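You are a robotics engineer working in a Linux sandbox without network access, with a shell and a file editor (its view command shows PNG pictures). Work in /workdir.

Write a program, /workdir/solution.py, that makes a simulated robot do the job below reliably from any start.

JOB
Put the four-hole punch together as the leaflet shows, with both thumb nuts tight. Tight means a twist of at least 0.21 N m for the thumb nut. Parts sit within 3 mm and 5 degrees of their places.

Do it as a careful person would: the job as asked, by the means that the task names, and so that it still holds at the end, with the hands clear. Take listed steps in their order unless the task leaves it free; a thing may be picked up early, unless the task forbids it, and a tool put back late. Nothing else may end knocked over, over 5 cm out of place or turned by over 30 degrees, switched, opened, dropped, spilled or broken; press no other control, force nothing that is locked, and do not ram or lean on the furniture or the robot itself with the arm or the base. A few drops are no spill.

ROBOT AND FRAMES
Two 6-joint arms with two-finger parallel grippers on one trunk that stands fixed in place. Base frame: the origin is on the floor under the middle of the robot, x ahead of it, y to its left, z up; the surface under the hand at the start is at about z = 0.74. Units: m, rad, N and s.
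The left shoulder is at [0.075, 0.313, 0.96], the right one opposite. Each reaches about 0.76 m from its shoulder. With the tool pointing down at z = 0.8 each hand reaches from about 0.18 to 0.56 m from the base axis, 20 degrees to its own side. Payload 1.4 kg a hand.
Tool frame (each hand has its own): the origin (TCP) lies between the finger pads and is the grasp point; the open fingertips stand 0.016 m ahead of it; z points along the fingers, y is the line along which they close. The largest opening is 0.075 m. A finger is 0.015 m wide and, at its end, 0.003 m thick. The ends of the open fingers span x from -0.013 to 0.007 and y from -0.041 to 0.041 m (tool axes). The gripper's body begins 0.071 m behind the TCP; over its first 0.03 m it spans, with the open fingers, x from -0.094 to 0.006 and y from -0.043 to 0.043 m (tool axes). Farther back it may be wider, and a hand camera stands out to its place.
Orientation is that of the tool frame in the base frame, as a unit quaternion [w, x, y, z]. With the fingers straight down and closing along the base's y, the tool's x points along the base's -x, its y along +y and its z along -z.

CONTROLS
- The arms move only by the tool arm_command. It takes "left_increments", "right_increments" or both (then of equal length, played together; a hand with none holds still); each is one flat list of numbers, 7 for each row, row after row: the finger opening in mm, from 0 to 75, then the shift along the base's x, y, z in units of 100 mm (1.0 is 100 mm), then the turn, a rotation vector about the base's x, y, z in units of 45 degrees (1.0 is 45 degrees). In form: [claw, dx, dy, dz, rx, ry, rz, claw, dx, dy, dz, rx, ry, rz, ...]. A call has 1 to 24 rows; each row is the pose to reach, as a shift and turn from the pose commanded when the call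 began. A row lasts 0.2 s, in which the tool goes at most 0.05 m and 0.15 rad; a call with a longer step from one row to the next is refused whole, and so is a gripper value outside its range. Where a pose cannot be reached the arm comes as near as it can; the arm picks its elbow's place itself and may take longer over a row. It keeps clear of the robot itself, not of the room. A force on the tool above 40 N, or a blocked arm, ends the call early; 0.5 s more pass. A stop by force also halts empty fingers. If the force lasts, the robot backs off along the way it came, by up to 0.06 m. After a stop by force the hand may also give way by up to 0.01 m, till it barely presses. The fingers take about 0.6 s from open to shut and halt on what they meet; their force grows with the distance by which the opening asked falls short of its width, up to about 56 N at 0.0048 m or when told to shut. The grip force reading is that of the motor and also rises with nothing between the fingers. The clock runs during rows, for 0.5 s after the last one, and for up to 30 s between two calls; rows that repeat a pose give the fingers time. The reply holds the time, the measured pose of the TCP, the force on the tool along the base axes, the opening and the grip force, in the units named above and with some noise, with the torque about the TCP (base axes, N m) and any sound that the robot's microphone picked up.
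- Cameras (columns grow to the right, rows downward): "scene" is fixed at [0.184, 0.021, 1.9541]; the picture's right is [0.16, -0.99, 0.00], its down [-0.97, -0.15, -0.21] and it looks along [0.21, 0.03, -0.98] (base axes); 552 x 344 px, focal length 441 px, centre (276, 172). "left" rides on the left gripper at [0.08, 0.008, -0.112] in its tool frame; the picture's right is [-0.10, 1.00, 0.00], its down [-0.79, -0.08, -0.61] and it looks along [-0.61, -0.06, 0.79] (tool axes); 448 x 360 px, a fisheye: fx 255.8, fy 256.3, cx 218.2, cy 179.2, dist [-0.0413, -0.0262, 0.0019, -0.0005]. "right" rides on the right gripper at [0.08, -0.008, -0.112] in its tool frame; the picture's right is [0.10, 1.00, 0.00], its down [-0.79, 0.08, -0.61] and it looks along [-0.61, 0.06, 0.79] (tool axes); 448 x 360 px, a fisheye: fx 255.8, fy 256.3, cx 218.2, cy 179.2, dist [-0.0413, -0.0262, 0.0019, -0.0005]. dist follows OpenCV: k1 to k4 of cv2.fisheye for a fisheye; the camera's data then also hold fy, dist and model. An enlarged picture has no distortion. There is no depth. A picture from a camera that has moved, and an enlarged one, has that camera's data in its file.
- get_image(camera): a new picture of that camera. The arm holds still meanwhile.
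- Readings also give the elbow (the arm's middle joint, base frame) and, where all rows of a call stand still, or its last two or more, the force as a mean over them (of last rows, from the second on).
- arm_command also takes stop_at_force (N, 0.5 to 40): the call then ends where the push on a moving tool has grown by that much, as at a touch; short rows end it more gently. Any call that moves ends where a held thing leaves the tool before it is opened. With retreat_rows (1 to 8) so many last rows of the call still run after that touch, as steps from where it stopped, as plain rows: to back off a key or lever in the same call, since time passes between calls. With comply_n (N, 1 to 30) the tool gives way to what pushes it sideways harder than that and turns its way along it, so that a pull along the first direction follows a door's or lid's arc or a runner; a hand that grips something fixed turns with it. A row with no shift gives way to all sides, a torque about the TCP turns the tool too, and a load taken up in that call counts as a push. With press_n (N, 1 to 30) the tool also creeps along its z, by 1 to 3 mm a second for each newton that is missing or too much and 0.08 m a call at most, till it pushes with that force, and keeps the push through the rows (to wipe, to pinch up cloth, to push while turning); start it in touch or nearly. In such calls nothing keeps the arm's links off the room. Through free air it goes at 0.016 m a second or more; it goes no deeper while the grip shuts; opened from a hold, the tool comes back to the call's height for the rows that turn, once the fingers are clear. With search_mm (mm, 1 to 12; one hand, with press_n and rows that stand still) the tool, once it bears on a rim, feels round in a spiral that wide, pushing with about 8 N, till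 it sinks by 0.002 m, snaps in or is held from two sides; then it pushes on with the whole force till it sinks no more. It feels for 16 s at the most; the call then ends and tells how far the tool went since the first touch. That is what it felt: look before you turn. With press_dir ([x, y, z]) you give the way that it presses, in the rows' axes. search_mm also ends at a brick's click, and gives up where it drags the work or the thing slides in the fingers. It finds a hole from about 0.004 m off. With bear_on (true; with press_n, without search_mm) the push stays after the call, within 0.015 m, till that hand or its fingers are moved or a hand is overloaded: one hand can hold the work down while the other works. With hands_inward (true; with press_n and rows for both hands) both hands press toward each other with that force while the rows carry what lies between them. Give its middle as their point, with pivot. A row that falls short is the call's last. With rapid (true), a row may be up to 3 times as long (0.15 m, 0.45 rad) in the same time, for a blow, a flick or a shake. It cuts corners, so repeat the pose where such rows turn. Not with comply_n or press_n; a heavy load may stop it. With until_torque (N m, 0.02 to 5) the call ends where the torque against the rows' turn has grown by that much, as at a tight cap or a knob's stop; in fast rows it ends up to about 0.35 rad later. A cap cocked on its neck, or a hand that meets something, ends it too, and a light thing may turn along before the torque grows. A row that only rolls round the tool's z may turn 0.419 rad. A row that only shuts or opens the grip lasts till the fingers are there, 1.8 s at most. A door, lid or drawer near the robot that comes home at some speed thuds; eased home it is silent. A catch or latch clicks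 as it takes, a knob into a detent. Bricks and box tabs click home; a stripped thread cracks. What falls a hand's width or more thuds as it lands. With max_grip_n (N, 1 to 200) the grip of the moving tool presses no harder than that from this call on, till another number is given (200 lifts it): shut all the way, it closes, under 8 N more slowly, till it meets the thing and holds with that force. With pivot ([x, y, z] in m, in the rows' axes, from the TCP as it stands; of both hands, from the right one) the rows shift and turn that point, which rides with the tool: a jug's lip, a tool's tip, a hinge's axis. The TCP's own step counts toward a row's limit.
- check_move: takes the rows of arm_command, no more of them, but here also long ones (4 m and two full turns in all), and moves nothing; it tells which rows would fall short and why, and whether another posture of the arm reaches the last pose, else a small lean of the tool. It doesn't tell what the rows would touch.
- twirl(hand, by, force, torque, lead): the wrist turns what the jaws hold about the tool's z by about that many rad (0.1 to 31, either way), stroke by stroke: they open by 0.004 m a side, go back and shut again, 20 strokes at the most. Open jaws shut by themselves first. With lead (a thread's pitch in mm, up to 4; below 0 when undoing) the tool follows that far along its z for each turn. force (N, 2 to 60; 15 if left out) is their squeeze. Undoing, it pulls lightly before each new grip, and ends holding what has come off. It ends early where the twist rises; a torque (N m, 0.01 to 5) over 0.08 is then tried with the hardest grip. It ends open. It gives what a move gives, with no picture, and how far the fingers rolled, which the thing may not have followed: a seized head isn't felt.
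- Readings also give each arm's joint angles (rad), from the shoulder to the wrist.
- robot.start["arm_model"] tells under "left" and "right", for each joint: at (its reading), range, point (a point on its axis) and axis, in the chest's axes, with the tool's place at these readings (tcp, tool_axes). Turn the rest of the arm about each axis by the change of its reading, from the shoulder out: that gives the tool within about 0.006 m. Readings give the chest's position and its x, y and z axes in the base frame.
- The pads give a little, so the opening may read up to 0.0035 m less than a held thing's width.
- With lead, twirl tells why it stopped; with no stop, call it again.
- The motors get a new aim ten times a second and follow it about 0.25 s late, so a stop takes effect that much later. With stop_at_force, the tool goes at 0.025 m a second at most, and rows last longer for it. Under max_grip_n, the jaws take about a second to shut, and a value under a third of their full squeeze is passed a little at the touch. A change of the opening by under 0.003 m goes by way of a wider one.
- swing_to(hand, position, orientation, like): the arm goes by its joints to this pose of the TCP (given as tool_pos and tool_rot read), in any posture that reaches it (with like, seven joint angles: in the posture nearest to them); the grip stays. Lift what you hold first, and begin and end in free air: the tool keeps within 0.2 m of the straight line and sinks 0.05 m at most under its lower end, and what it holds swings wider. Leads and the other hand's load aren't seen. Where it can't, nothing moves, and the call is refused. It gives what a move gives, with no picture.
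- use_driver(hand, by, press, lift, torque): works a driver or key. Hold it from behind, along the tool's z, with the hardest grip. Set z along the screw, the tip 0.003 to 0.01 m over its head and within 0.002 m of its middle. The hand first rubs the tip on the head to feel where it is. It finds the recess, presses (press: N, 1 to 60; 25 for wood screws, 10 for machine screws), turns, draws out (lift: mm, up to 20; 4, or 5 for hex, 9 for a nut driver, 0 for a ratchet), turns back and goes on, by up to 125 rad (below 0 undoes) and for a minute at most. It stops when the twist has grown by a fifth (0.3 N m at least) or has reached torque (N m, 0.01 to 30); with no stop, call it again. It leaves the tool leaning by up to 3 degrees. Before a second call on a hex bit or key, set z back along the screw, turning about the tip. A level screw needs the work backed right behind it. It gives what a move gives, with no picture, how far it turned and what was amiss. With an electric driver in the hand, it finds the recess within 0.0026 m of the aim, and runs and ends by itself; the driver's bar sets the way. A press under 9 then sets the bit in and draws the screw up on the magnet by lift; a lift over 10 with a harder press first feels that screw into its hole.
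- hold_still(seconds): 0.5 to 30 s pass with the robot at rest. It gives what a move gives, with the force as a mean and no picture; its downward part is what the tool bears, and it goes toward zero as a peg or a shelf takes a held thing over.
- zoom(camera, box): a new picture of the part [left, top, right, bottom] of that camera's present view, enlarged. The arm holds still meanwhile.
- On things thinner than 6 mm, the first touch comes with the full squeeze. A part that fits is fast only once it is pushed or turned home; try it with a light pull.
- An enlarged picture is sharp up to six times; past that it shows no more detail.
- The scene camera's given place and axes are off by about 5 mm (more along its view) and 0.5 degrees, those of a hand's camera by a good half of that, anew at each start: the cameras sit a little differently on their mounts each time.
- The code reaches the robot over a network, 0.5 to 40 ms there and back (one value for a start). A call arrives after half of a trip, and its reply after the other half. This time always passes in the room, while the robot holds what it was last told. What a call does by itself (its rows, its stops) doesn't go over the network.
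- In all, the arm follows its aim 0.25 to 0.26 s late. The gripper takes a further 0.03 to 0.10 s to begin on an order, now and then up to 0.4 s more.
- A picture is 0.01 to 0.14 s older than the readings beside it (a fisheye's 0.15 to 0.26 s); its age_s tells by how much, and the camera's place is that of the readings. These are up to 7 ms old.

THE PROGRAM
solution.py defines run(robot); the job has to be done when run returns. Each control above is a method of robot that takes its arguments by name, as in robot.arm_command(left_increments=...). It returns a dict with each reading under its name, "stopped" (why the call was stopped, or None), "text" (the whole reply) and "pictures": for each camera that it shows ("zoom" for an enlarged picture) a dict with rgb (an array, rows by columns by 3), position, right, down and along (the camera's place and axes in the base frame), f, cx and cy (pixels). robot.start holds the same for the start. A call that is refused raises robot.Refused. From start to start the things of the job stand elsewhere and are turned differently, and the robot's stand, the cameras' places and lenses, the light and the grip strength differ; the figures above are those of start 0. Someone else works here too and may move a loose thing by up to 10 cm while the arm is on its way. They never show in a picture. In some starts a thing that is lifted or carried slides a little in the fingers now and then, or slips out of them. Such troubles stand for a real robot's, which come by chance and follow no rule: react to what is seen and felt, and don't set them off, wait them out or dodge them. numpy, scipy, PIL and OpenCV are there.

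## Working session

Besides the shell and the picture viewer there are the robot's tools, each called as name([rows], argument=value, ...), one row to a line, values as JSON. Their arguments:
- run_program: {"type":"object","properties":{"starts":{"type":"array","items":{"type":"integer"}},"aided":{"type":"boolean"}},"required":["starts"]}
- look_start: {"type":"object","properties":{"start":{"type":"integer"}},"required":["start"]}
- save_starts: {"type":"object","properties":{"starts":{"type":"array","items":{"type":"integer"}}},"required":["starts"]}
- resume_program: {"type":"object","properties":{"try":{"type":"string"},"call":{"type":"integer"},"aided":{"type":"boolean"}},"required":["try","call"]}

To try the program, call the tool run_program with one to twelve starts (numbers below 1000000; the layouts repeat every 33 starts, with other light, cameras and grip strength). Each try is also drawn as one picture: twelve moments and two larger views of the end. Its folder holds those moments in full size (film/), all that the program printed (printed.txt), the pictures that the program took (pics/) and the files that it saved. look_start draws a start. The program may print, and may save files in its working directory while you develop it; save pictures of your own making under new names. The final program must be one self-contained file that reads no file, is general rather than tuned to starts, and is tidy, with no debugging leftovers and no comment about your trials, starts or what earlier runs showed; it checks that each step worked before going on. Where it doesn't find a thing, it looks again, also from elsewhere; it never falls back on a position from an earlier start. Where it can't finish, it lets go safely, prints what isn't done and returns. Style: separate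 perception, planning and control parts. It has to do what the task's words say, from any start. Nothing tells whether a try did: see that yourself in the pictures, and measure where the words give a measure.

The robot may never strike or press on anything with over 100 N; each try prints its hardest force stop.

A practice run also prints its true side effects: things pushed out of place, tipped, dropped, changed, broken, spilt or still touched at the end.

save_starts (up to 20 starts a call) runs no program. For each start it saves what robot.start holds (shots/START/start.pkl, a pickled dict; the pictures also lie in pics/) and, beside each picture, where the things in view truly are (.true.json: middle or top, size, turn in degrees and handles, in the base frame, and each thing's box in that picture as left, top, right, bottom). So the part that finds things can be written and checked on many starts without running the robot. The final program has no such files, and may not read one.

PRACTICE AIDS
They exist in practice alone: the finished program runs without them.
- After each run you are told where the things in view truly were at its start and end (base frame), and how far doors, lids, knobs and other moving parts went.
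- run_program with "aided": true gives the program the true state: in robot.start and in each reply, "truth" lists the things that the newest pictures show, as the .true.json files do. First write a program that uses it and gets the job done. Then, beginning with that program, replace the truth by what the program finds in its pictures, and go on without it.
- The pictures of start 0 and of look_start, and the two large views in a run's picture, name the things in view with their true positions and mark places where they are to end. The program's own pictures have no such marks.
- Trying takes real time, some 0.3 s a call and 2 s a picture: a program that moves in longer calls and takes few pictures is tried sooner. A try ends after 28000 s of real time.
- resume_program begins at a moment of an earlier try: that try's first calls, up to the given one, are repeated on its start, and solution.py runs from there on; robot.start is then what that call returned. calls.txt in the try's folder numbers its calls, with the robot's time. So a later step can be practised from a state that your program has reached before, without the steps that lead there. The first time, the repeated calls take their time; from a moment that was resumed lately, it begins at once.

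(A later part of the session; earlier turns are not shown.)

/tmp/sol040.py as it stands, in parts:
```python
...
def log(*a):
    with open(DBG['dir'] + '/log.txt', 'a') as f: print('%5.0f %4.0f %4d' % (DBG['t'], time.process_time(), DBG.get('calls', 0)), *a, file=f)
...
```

```bash
cd /workdir && cat > dev/trials.py <<'EOF'
import re,glob,numpy as np,sys
R=[]
for f in sorted(glob.glob('runs/%s_*/log.txt'%sys.argv[1])):
    for l in open(f):
        if '  trial ' not in l: continue
        p=l.split('  trial ')[1].split('|'); h=p[0].split()
        R.append(dict(run=f[14:-8],sound=int(h[0]),seek=h[1],sweep=float(h[2]),press=float(h[3]),dz=int(h[4]),off=float(h[5]),ang=float(h[6]),lean=float(h[8]),mx=float(h[10]),mz=float(h[11]),
          landed=np.array(p[1].split(),float),felt=np.array(p[2].split(),float),turned=np.array(p[3].split(),float),rise=float(p[4]),line=l.split('  trial ')[1].strip()))
for r in R: r['ok']=r['rise']<3.5; r['sw']='S' if r['sweep']<1 else 'M' if r['sweep']<2 else 'L'
def tab(keys,rows=R):
    G={}
    for r in rows: G.setdefault(tuple(r[k] for k in keys),[]).append(r['ok'])
    print(keys,'; '.join('%s %d/%d'%(' '.join(map(str,k)),sum(v),len(v)) for k,v in sorted(G.items())))
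if __name__=='__main__':
    for k in (['run'],['sound'],['seek'],['sw'],['press'],['dz'],['off'],['off','seek'],['off','sound'],['press','dz'],['sw','seek']): tab(k)
    print(np.histogram([r['rise'] for r in R],np.arange(-1,14))[0])
EOF
python3 dev/trials.py 041
```

```text
['run'] 1 5/8; 11 12/23; 14 20/33; 16 6/9; 17 7/27; 18 11/26; 19 17/26; 2 16/28; 50 10/19; 7 1/5; 83 8/27; 9 15/26
['sound'] 0 31/66; 1 97/191
['seek'] f2.5 26/51; f4 27/48; none 29/66; o2 17/40; o3.5 29/52
['sw'] L 51/64; M 36/87; S 41/106
['press'] 1.5 71/141; 3.0 57/116
['dz'] -3 61/128; 0 67/129
['off'] 0.0 68/116; 2.0 27/56; 3.5 33/85
['off', 'seek'] 0.0 f2.5 17/30; 0.0 f4 16/23; 0.0 none 12/19; 0.0 o2 10/23; 0.0 o3.5 13/21; 2.0 f2.5 5/9; 2.0 f4 7/15; 2.0 none 6/18; 2.0 o2 2/5; 2.0 o3.5 7/9; 3.5 f2.5 4/12; 3.5 f4 4/10; 3.5 none 11/29; 3.5 o2 5/12; 3.5 o3.5 9/22
['off', 'sound'] 0.0 0 18/31; 0.0 1 50/85; 2.0 0 8/12; 2.0 1 19/44; 3.5 0 5/23; 3.5 1 28/62
['press', 'dz'] 1.5 -3 32/62; 1.5 0 39/79; 3.0 -3 29/66; 3.0 0 28/50
['sw', 'seek'] L f2.5 12/14; L f4 3/4; L none 14/20; L o2 8/9; L o3.5 14/17; M f2.5 6/15; M f4 10/17; M none 9/25; M o2 5/17; M o3.5 6/13; S f2.5 8/22; S f4 14/27; S none 6/21; S o2 4/14; S o3.5 9/22
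[ 0 50 78  0  0  2  2 20 55 37 11  2  0  0]
```

```bash
cd /workdir && ls && wc -l src/*.py && cat src/j_nuts.py && cat exp/nut.py && du -sh runs
```

```text
build.py
dev
exp
pics
runs
shots
solution.py
src
start0
   201 src/a_geometry.py
   320 src/b_shapes.py
   326 src/c_vision.py
   160 src/d_calib.py
   485 src/e_scene.py
   188 src/e_vclose.py
   364 src/f_plan.py
   232 src/g_arm.py
   167 src/h_scene.py
   469 src/i_handling.py
   165 src/j_nuts.py
   170 src/y_job.py
    18 src/z_run.py
  3265 total
from i_handling import *  #DBG


class Screwing(Fitting):
    """Starts a thumb nut on its stud, runs it down stroke by stroke, and tightens it."""

    LEAD = 1.25 * MM
    TURNS_TO_TAKE, LEAST_TURNS, MOST_TURNS = 0.6, 4.0, 11.0
    WIDE = NUT.width + 16 * MM
    LIGHT_GRIP = 15
    # The joints' friction adds up to 0.1 N m to the twist that is read.
    AIMED_TWIST, LEAST_TWIST = 0.42, 0.34

    def __init__(self, handling, step, spot):
        super().__init__(handling, step, spot)
        self.tools, self.axis, self.turns = None, None, 0.0

    def stroke(self, tool):
        """The poses that a tool pose takes on the widest stroke about the stud, a quarter radian apart."""
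        point = self.seat[:3, 3]
        first, last = widest_stroke(self.arm.model, self.handling.relief, tool, point, self.WIDE)
        if first - last < 0.5 or angle_between(tool[:3, 2], -UP) > 0.38:
            raise Setback("the thumb nut can't be turned as it is held")
        angles = np.linspace(first, last, 2 + int((first - last) / 0.25))
        return raised(spun(tool, point, angles), (angles - first) / (2 * np.pi) * self.LEAD)

    @property
    def sweep(self):
        """The angle of the present stroke."""
        return np.linalg.norm(twist_between(self.tools[:-1], self.tools[1:])[:, :3], axis=1).sum()

    def arrive(self):
        tool = self.stroke(self.handling.tool_for(Station(self.seat)))[0]
        self.handling.bring(raised(tool, self.clear + 20 * MM))

    def beside_seat(self):
        """The nut's boss touches the stud's end when moved across the line of sight, where pictures err the least."""
        tool, depth = self.tool(), self.step.depth
        return shift(5 * MM * unit(tool[:3, 1] * [1, 1, 0]) + depth * UP) @ tool, depth

    def note(self, text):  #DBG
        a = self.arm; log('  nut', text, 'open %.1f' % (a.opening * 1e3), 'grip', a.reading('gripper_force'), 'moment', a.reading('moment'), 'tcp', (a.tool[:3, 3] - self.seat[:3, 3]) * 1e3, 'yaw %.1f' % np.degrees(yaw_of(a.tool)))  #DBG

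    def turn_on(self, strokes):
        """Turn the nut through some strokes while pressing it on its stud."""
        arm, tools = self.arm, self.tools
        for again in range(strokes):
            if again:
                nut = self.handling.carried.place
                self.turn_back(self.LIGHT_GRIP)
                self.handling.held.place = inverse(arm.tool) @ nut
            arm.trace(np.concatenate([line(a, b)[[4, 9]] for a, b in zip(tools, tools[1:])]), -2.0 * UP)
            self.note('turned %d' % len(tools))  #DBG

    def start_thread(self):
        """Set the nut on the stud and turn it until a light pull no longer lifts it.

        Leaves the stroke at a height at which the fingers hold the nut all the way down and clear the guide bar.
        """
        arm, depth = self.arm, self.step.depth
        for attempt, (farther, radius, press, drag) in enumerate(self.TRIES):
            self.line_up()
            stroke = self.stroke(self.tool())
            self.tools = tools = shift(farther * self.away + (depth - 3 * MM) * UP) @ stroke
            arm.follow(raised(tools[:1], 9 * MM), settle=True)
            arm.land(tools[0], 0.02, 1.5)
            self.note('landed')  #DBG
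            if attempt:
                arm.feel(raised(tools[0], 3 * MM), self.seat[:3, 3], 0.7 * radius, press, drag, rows=23)
                self.note('felt')  #DBG
            self.turn_on(max(1, round(2 * np.pi * self.TURNS_TO_TAKE / self.sweep)) if attempt else 1)
            before = arm.tool
            arm.land(raised(before, 9 * MM), 0.02)
            self.note('pulled')  #DBG
            if arm.tool[2, 3] - before[2, 3] < 3.5 * MM:
                arm.land(before)
                face = (before @ self.handling.held.place)[2, 3]
                tips = carry(before, Gripper.finger_skin(NUT.width))[:, 2].min() - face
                log('  nut h %.1f' % (tips * 1e3))  #DBG
                self.tools = raised(stroke, before[2, 3] - stroke[-1, 2, 3] + 3.2 * MM - tips)
                return
            arm.rise(17 * MM)
            arm.follow(raised(tools[::-1], 23 * MM))
        raise Misfit("the thumb nut doesn't take on its thread")

    def turn_back(self, force):
        """Let the nut go, and grip it again at the start of a stroke."""
        arm, tools = self.arm, self.tools
        arm.release(self.WIDE)
        now = np.linalg.norm(twist_between(arm.goal, tools), axis=1).argmin()
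        arm.play(arm.aims(np.concatenate([tools[now::-1], tools[:1]])), tools[0], rapid=True)
        arm.set_grip(0, max_grip_n=force)
        if not self.handling.holding:
            self.note('missed')  #DBG
            self.tools = raised(tools, 2 * MM if arm.opening > NUT.width else -2 * MM)
            raise Setback("the fingers missed the thumb nut on its stud")

    def run_down(self):
        """Turn the nut through a stroke with a light grip; False if the twist rose on the way."""
        self.turn_back(self.LIGHT_GRIP)
        try:
            self.arm.play(self.arm.aims(self.tools[1:]), self.tools[-1], rapid=True, until_torque=0.2)
        except Stopped:
            self.note('stopped')  #DBG
            return False
        self.note('stroke')  #DBG
        self.turns += self.sweep / (2 * np.pi)
        return True

    def tighten(self):
        """Turn the nut in small steps with the hardest grip; True once the twist shows that it is tight."""
        arm, twists = self.arm, []
        self.turn_back(arm.FULL_GRIP)
        for tool in spun(self.tools[0], self.axis, -np.arange(0.04, min(self.sweep, 1.0), 0.04)):
            arm.play([arm.aims(tool)] * 2, tool)
            twists.append(arm.reading("moment")[2])
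            if twists[-1] > self.AIMED_TWIST:
                break
        log('  twists', twists); self.note('tight')  #DBG
        return twists[-1] > self.AIMED_TWIST or np.mean(twists[-3:]) > self.LEAST_TWIST

    def screw_down(self):
        """Turn the nut stroke by stroke until it is tight, and lift the hand off it.

        If it comes tight far too soon, the fingers may have caught the guide bar, so they go on a little higher.
        """
        tight, setbacks, lifts = False, 0, 0
        while not tight and setbacks < 8:
            try:
                if self.turns > self.MOST_TURNS or not self.run_down():
                    tight = self.tighten()
                    setbacks += not tight
            except Setback as setback:  #DBG
                log('  nut setback', setback.args[0]); setbacks += 1  #DBG
            except Setback:
                setbacks += 1
            if tight and self.turns < self.LEAST_TURNS and lifts < 2:
                self.tools, tight, lifts = raised(self.tools, 2 * MM), False, lifts + 1
        log('  nut turns %.1f' % self.turns)  #DBG
        self.arm.release(self.WIDE)
        self.arm.rise(HOVER)
        if not tight:
            raise Unfinished("a thumb nut doesn't come tight")

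    def fit(self):
        self.arrive()
        self.start_thread()
        self.axis = self.seat[:3, 3]
        self.thing.place, self.handling.held = self.seat, None
        self.screw_down()

    def check(self, views):
        """A nut that is seen to stand high is turned on; if it still isn't seen to be down, that is reported."""
        for last in (False, False, True):
            try:
                return super().check(views)
            except Setback as doubt:
                log('DOUBT', doubt.args[0])  #DBG
                if last:
                    return self.scene.remarks.append(doubt.args[0])
            self.tools, self.turns = raised(self.tools, 1.5 * MM), self.LEAST_TURNS
            self.arm.travel(raised(self.tools[0], HOVER), Relief(self.scene.things), grip=OPEN)
            self.arm.glide(self.tools[0], grip=self.WIDE)
            self.screw_down()
            views = self.view_from_here()
STEPS = STEPS[1:5]
class Done(Exception): pass
class Trials(Screwing):
    def where(self):
        d = self.handling.carried.place[:3, 3] - self.seat[:3, 3]; a = self.away0
        return '%.1f %.1f %.1f' % (d @ a * 1e3, d @ np.cross(UP, a) * 1e3, d[2] * 1e3)
    def unscrew(self, tools, z):
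        arm, point = self.arm, self.seat[:3, 3]
        back = np.concatenate([tools[::-1], spun(tools[0], point, np.array([0.2, 0.4]))])
        back = raised(back, z + 2 * MM - tools[-1][2, 3])
        for k in range(4):
            arm.trace(np.concatenate([line(a, b)[[4, 9]] for a, b in zip(back, back[1:])]), 1.0 * UP)
            z0 = arm.tool[2, 3]; self.after = self.where()
            arm.land(raised(arm.goal, 12 * MM), 0.02)
            if arm.tool[2, 3] - z0 > 7 * MM: return k
            arm.land(back[-1]); nut = self.handling.carried.place
            arm.release(self.WIDE); arm.follow(np.concatenate([line(a, b) for a, b in zip(back[::-1], back[::-1][1:])])); arm.set_grip(0)
            if not self.handling.holding: raise Done()
            self.handling.held.place = inverse(arm.tool) @ nut
        raise Done()
    def start_thread(self):
        arm, depth, rng = self.arm, self.step.depth, np.random.default_rng(int(abs(self.arm.model.errors[0]) * 1e7))
        while DBG['calls'] < 620:
            sound, seek, sweep = rng.random() < 0.7, rng.choice(['none', 'f2.5', 'f4', 'o2', 'o3.5']), rng.choice([0.8, 1.6, 3.2])
            dz = rng.choice([0, -3]); press, off, ang = rng.choice([1.5, 3.0]), rng.choice([0, 0, 2.0, 3.5]), rng.uniform(0, 2 * np.pi)
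            full = self.stroke(self.tool()); self.tools = full; span = self.sweep
            sweep = min(sweep, span - 0.3); skip = rng.uniform(0.3, span - sweep + 1e-6)
            first = spun(full[0], self.seat[:3, 3], -skip)
            now = np.linalg.norm(twist_between(arm.goal, full), axis=1).argmin(); then = np.linalg.norm(twist_between(first, full), axis=1).argmin()
            way = raised(np.concatenate([full[now:then:1 if then > now else -1], first[None]]), self.clear + 20 * MM)
            way = np.concatenate([raised(arm.goal, 8 * MM)[None], way])
            arm.follow(np.concatenate([line(a, b) for a, b in zip(np.concatenate([arm.goal[None], way]), way)]))
            self.line_up(); seen = self.seat; self.away0 = self.away
            if sound: self.sound()
            moved = (self.seat - seen)[:3, 3]
            angles = np.linspace(0, -sweep, 2 + int(sweep / 0.25)); point = self.seat[:3, 3] + off * MM * about(2, ang + np.arctan2(*self.away0[1::-1]))[:, 0]
            tools = raised(spun(shift(point - self.seat[:3, 3]) @ self.tool(), point, angles), angles / (2 * np.pi) * self.LEAD + depth + dz * MM)
            arm.follow(raised(tools[:1], 9 * MM), settle=True)
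            arm.land(tools[0], 0.02, press); landed = self.where()
            if seek[0] == 'f': arm.feel(tools[0], point, float(seek[1:]) * MM, press, 0, 0.11, rows=23 if seek == 'f2.5' else 47)
            felt = self.where()
            if seek[0] == 'o':
                rows = max(23, 2 * len(tools)); k = np.arange(1, rows + 1) / rows
                path = raised(spun(tools[0], point, -sweep * k), -sweep * k / (2 * np.pi) * self.LEAD)
                size = float(seek[1:]) * MM * np.clip(np.minimum(k / 0.5, (0.9 - k) / 0.15), 0, 1)
                arm.trace(shift(size[:, None] * about(2, np.arange(rows) * 2 * np.pi / 8)[..., 0]) @ path, -press * UP)
            else:
                arm.trace(np.concatenate([line(a, b)[[4, 9]] for a, b in zip(tools, tools[1:])]), -press * UP)
            turned, before = self.where(), arm.tool
            arm.land(raised(before, 9 * MM), 0.02); rise = arm.tool[2, 3] - before[2, 3]; self.after = '0 0 0'; k = -1
            head = 'TRIAL %d %s %.1f %.1f %d %.1f %.2f lean %.0f moved %.1f %.1f | %s | %s | %s | %.1f' % (sound, seek, sweep, press, dz, off, ang, np.degrees(angle_between(before[:3, 2], -UP)), moved @ self.away0 * 1e3, moved[2] * 1e3, landed, felt, turned, rise * 1e3)
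            log('  trial', head[6:])
            if rise < 3.5 * MM:
                arm.land(before); k = self.unscrew(tools, before[2, 3])
            log(head, '|', self.after, '|', k)
            if not self.handling.holding: raise Setback('slipped')
        raise Done()
Screwing = Trials
STYLE = dict(n=None, list=[(45, 1.0), (60, 1.0), (45, 2.5), (70, 2.5), (30, 1.0)])
plain_rakes = Planner.rakes
def rakes(self, yaw):
    if STYLE['n'] is None: STYLE['n'] = int(abs(self.models[0].errors[0]) * 1e7) % 4
    roll = STYLE['list'][STYLE['n'] % 5][0]
    middle, corners, ahead = self.thing.middle, self.thing.corners, about(2, yaw)[:, 0]
    pitches, rolls = np.radians(grid(np.arange(30, 66, 2.5), np.outer([-1, 1], np.arange(roll, 91, 5)).ravel())).T
    rotations = tool_rotation(yaw, pitches) @ about(2, rolls)
    fingers = rotate(rotations[:, None], Gripper.finger_skin(0))
    lowest = fingers[..., 2:] < fingers[..., 2:].min(1, keepdims=True) + 0.1 * MM
    tips = (fingers * lowest).sum(1) / lowest.sum(1)
    hole = np.r_[middle[:2], corners[:, 2].max()]
    return pose(rotations, hole - 2 * MM * UP + 1.5 * MM * ahead - tips), pitches + (pitches / 0.55) ** 4 + 100 * np.abs(rolls)
Planner.rakes = rakes
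def rake(self, stroke):
    arm = self.arm; press = STYLE['list'][STYLE['n'] % 5][1]; STYLE['n'] += 1
    tool = self.approach(stroke.tool)
    log('RAKE pitch %.1f roll %.0f press %.1f' % (np.degrees(angle_between(tool[:3, 2], -UP)), np.degrees(np.arctan2(tool[2, 1], -tool[2, 0])), press), truth_near(self.thing))
    arm.set_grip(0)
    arm.glide(raised(tool, 15 * MM), settle=True)
    arm.land(tool, 0.03, press)
    log(' down', twist_between(arm.goal, arm.tool) * 1e3, arm.reading('wrist_force'))
    show('rake', arm.look(self.thing.middle, 0.07).views(), [self.thing])
    for half in (1, 2):
        arm.trace(shift(np.outer(np.linspace(half - 1, half, 11)[1:] / 2, stroke.way)) @ tool, -press * UP)
        log(' raked', stroke.way * 1e3, twist_between(arm.goal, arm.tool) * 1e3, arm.reading('wrist_force'))
        show('rake', arm.look(self.thing.middle + half / 2 * stroke.way, 0.09).views(), [self.thing]); log('  now', truth_near(self.thing))
    self.thing.place = shift(stroke.way - 6 * MM * unit(stroke.way)) @ self.thing.place
    tool = shift(-3 * MM * unit(stroke.way)) @ arm.goal
    arm.land(raised(tool, 12 * MM))
    arm.rise(HOVER, grip=OPEN)
    self.look_around(tool)
Handling.rake = rake
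def run(robot):
    robot, scene = begin(robot); log('start', which_start(robot))
    job = Job(scene)
    try:
        scene.survey(); checkpoint('survey', scene)
        job.assemble()
    except (Setback, Unfinished, Done) as trouble:
        log('FAILED', trouble.args)
    log('END')
2.0G	runs
```

```bash
cd /workdir && cat src/g_arm.py
```

```text
from f_plan import *  #DBG


# =============================================================================
# Control: one arm
# =============================================================================

class Setback(Exception):
    """Something went wrong that another try may put right."""


class Stopped(Setback):
    """The robot ended a move early."""


def picture_pose(picture):
    """The pose of a picture's camera as the robot gives it."""
    left, _, right = np.linalg.svd(np.array([picture["right"], picture["down"], picture["along"]], float).T)
    return pose(left @ right, picture["position"])


class Arm:
    """Moves one arm by true poses, and takes pictures with its camera."""

    ROW_SHIFT, ROW_TURN, ROWS = 45 * MM, 0.13, 24
    DITHER = np.array([0.6, 0.7, -0.8, 1.0, 0.8, 0.8])
    FULL_GRIP = 200
    SLACK = np.array([0.0055, 0.0065, 0.0065, 0.008, 0.008, 0.006])
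    STIFFNESS = np.array([80.0, 80.0, 80.0, 10.0, 10.0, 10.0])

    def __init__(self, robot, side):
        self.robot, self.side = robot, side
        self.reply = robot.start
        self.lens = robot.start["pictures"][side]
        self.kinematics = Kinematics(robot.start["arm_model"][side], robot.start["chest position"])
        self.given_mount = inverse(self.read) @ picture_pose(self.lens)
        self.model = ArmModel(self.kinematics, self.given_mount)
        self.outward = np.sign(self.kinematics.shoulder[1])
        self.rest = pose(tool_rotation(1.45 * self.outward, 0), [0.1, 0.6 * self.outward, 1.0])
        self.aim, self.goal, self.grip = self.read, self.tool, OPEN
        self.burden, self.trim, self.adrift = 0.0, np.zeros(6), False

    def reading(self, name):
        return self.reply[f"{self.side}_{name}"]

    @property
    def read(self):
        rotation = Rotation.from_quat(self.reading("tool_rot"), scalar_first=True)
        return pose(rotation.as_matrix(), self.reading("tool_pos"))

    @property
    def tool(self):
        return self.model.true(self.read)

    @property
    def opening(self):
        return self.reading("gripper_width")

    # -- moving ---------------------------------------------------------------

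    def aims(self, tools, push=np.zeros(3), extra=0.0):
        """What to command so that the soft joints stand at true tool poses and exert a push.

        The extra is added to the joints' angles.
        """
        postures = self.model.posture(tools)
        torques = self.kinematics.jacobian(postures)[..., 3:] @ (push + self.burden * UP)[..., None]
        postures = postures + torques[..., 0] / self.STIFFNESS + self.trim + extra
        return self.kinematics.forward(self.kinematics.allowed(postures))

    def call(self, control, **arguments):
        try:
            self.reply = control(**arguments)
        except self.robot.Refused as refusal:
            raise Setback(f"the {self.side} arm's move was refused: {refusal}") from refusal
        if self.reply["stopped"] or "out of reach" in self.reply["text"]:
            self.aim, self.goal, self.adrift = self.read, self.tool, True
            raise Stopped(f"the {self.side} arm was stopped: {self.reply['stopped'] or 'a pose is out of reach'}")

    def play(self, aims, goal, grip=None, **options):
        """Run rows through aims that lead to a true pose."""
        self.grip = self.grip if grip is None else grip
        for first in range(0, len(aims), self.ROWS):
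            chunk = np.asarray(aims[first:first + self.ROWS])
            twists = twist_between(self.aim, chunk)
            rows = np.c_[np.full(len(chunk), self.grip / MM), twists[:, 3:] * 10, twists[:, :3] * 4 / np.pi]
            self.call(self.robot.arm_command, **{f"{self.side}_increments": rows.ravel().tolist()}, **options)
            self.aim = chunk[-1]
        self.goal = goal

    def swing(self, goal):
        """Go by the joints to a true pose; this also tells the robot afresh where the aim is."""
        aim = self.aims(goal)
        quaternion = Rotation.from_matrix(aim[:3, :3]).as_quat(scalar_first=True)
        self.call(self.robot.swing_to, hand=self.side, position=aim[:3, 3].tolist(), orientation=quaternion.tolist(),
                  like=self.kinematics.readings(self.kinematics.backward(aim)).tolist())
        self.aim, self.goal, self.adrift = aim, goal, False

    def paced(self, path, speeds):
        """Rows along a dense path of aims that start and end gently."""
        path = np.concatenate([self.aim[None], path])
        twists = twist_between(path[:-1], path[1:])
        cost = np.maximum(np.linalg.norm(twists[:, 3:], axis=1) / np.minimum(self.ROW_SHIFT, 0.2 * speeds),
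                          np.linalg.norm(twists[:, :3], axis=1) / self.ROW_TURN)
        way = np.r_[0, np.cumsum(cost + 1e-9)]
        pace = np.ones(int(np.ceil(way[-1])) + 1)
        pace[[0, -1]] = 0.5
        marks = np.cumsum(pace) / pace.sum() * way[-1]
        index = np.clip(np.searchsorted(way, marks) - 1, 0, len(twists) - 1)
        part = (marks - way[index]) / (way[index + 1] - way[index])
        return twisted(path[index], twists[index] * part[:, None])

    def follow(self, path, speed=0.15, grip=None, settle=False, press=0.0, **options):
        """Move along a dense path of true poses, pressing down with a force, and come to rest.

        To settle, every joint is rocked ever less about its aim, so that friction leaves it there.
        """
        outstretched = self.model.outstretched(path)
        rows = self.paced(self.aims(path, -press * UP), np.where(outstretched, min(speed, 0.09), speed))
        rocking = 0.015 * np.repeat((-1.0) ** np.arange(8) * np.linspace(1, 0.25, 8), 2) if settle else [0.0]
        rocking = np.r_[rocking, np.zeros(5 if outstretched[-10:].any() else 1)]
        rest = self.aims(path[-1], -press * UP, np.outer(rocking, self.DITHER))
        self.play(np.concatenate([rows, rest]), path[-1], grip, **options)

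    def glide(self, goal, speed=0.08, **options):
        """Move straight to a true pose."""
        self.follow(line(self.goal, goal), speed, **options)

    def rise(self, height, speed=0.08, **options):
        self.glide(raised(self.goal, height), speed, **options)

    def trace(self, tools, pushes=np.zeros(3), **options):
        """Go through true poses, one in each row, aiming ahead by what the joints' friction keeps back."""
        postures = self.kinematics.allowed(self.model.posture(np.concatenate([self.goal[None], tools])))
        lead = self.SLACK * np.clip(np.gradient(postures, axis=0)[1:] / 5e-4, -1, 1)
        aims = self.aims(tools, pushes, lead)
        self.play(np.concatenate([aims, aims[-1:]]), tools[-1], **options)

    def land(self, goal, speed=0.04, press=0.0):
        """Move straight and closely to a true pose nearby, ending with a push."""
        twist = twist_between(self.goal, goal)
        rows = 2 + int(max(np.linalg.norm(twist[3:]) / (0.2 * speed), np.linalg.norm(twist[:3]) / 0.05))
        parts = np.arange(1, rows + 1)[:, None] / rows
        self.trace(twisted(self.goal, parts * twist), -press * parts ** 3 * UP)

    def travel(self, goal, relief, load=None, **options):
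        """Go over everything on the table to a true pose; the load is a part at its pose in the tool frame."""
        points = [Gripper.finger_skin(OPEN), Gripper.body_skin(self.model.mount)]
        if load:
            points.append(carry(load.place, load.shape.skin))
        path = route(self.model, relief, self.goal, goal, np.vstack(points))
        self.follow(path, 0.17 if load else 0.22, **options)
        lag = self.kinematics.backward(self.aim) - self.kinematics.backward(self.read)
        if self.adrift or np.abs(lag).max() > 0.12:
            log('DESYNC', twist_between(self.aim, self.read) * 1e3, self.kinematics.backward(self.aim), self.kinematics.backward(self.read))  #DBG
            self.swing(goal)

    def park(self, relief):
        if np.linalg.norm(self.goal[:3, 3] - self.rest[:3, 3]) > 0.08:
            self.travel(self.rest, relief)

    def pause(self, seconds=0.5):
        self.reply = self.robot.hold_still(seconds=seconds)

    def set_grip(self, grip, **options):
        self.play([self.aim], self.goal, grip, **options)

    def balance(self):
        """Make up for what a load still draws the settled joints off their aim."""
        miss = self.kinematics.allowed(self.model.posture(self.goal)) - self.kinematics.backward(self.read)
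        log('balance', miss * 1e3, 'weight', self.burden + miss[1:4] * self.STIFFNESS[1:4] / self.kinematics.jacobian(self.model.posture(self.goal))[1:4, 5])  #DBG
        if strain(self.model, self.goal) < 8:
            self.trim = self.trim + miss.clip(-0.05, 0.05)

    def feel(self, touch, pivot, radius, press, drag, swing=0.0, rows=47):
        """Rub a held part on its seat in a widening spiral, so that it drops in.

        The tool pose of the first touch is given; the part also swings about the upright through the pivot.
        The push leans ahead by the drag that the rubbing is expected to meet.
        """
        row = np.arange(rows)
        size = np.clip(np.minimum((row + 1) / (rows - 4), (rows - 2 - row) / 3), 0, 1)
        shifts = radius * size[:, None] * about(2, row * 2 * np.pi / 9)[..., 0]
        turns = shift(pivot) @ pose(about(2, swing * size * np.sin(row * 2 * np.pi / 5.6))) @ shift(-pivot)
        drags = drag * unit(np.gradient(shifts, axis=0)) * (size > 0)[:, None]
        self.trace(shift(shifts) @ turns @ touch, drags - press * UP)

    def wiggle(self, goal, size, press, rows=0):
        """Move slowly down to a true pose, to and fro in ever new directions, so that a sliding part doesn't catch."""
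        twist = twist_between(self.goal, goal)
        rows = max(rows, 4 + int(np.linalg.norm(twist[3:]) / (1.3 * MM)))
        row = np.arange(1, rows + 1)
        sizes = size * np.sin(row * 2 * np.pi / 5) * (row < rows - 1)
        shifts = sizes[:, None] * about(2, 0.15 * row - goal[2, 3] / (6 * MM))[..., 0]
        parts = np.minimum(row * 1.3 * MM / np.linalg.norm(twist[3:]), 1)
        self.trace(shift(shifts) @ twisted(self.goal, parts[:, None] * twist), -press * UP)

    def release(self, opening):
        """Take all strain off the joints where they stand, and open the fingers."""
        self.burden, self.trim = 0.0, np.zeros(6)
        self.glide(self.tool, 0.05)
        self.set_grip(opening, max_grip_n=self.FULL_GRIP)

    # -- looking --------------------------------------------------------------

    def zoom(self, box):
        return self.robot.zoom(camera=self.side, box=[float(edge) for edge in box])["pictures"]["zoom"]

    def shoot(self, boxes):
        pictures = [self.zoom(box) for box in boxes]
        read = picture_pose(pictures[-1]) @ inverse(self.given_mount)
        if np.abs(self.kinematics.backward(self.aim) - self.kinematics.backward(read) - self.trim).max() > 0.03: log('LAG', (self.kinematics.backward(self.aim) - self.kinematics.backward(read)) * 1e3, 'elbow %.2f' % self.kinematics.backward(self.aim)[2])  #DBG
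        return Shot(self.model, self.kinematics.backward(read), self.opening, pictures)

    def box_around(self, point, width):
        """The square of the fisheye picture that takes in so wide a field around a point."""
        x, y, z = carry(inverse(self.tool @ self.model.mount), point)
        angle = min(np.arctan2(np.hypot(x, y), z), 1.2)
        bent = angle * np.polyval(np.r_[self.lens["dist"][::-1], 1], angle ** 2)
        middle = np.array([self.lens["cx"], self.lens["cy"]]) + self.lens["f"] * bent * unit(np.array([x, y]))
        size = np.array(np.shape(self.lens["rgb"])[1::-1])
        half = np.clip(self.lens["f"] * np.arctan2(width / 2, np.linalg.norm([x, y, z])), 38, 140)
        middle = np.clip(middle, half, size - half)
        return np.r_[middle - half, middle + half]

    def look(self, point, width):
        return self.shoot([self.box_around(point, width)])

    def pose_at(self, bearing, radius, height, yaw, pitch):
        """A tool pose given from the shoulder, with angles counted toward the arm's own side."""
        x, y, _ = self.kinematics.shoulder + radius * about(2, self.outward * bearing)[:, 0]
        return pose(tool_rotation(self.outward * (bearing + yaw), pitch), [x, y, height])
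```

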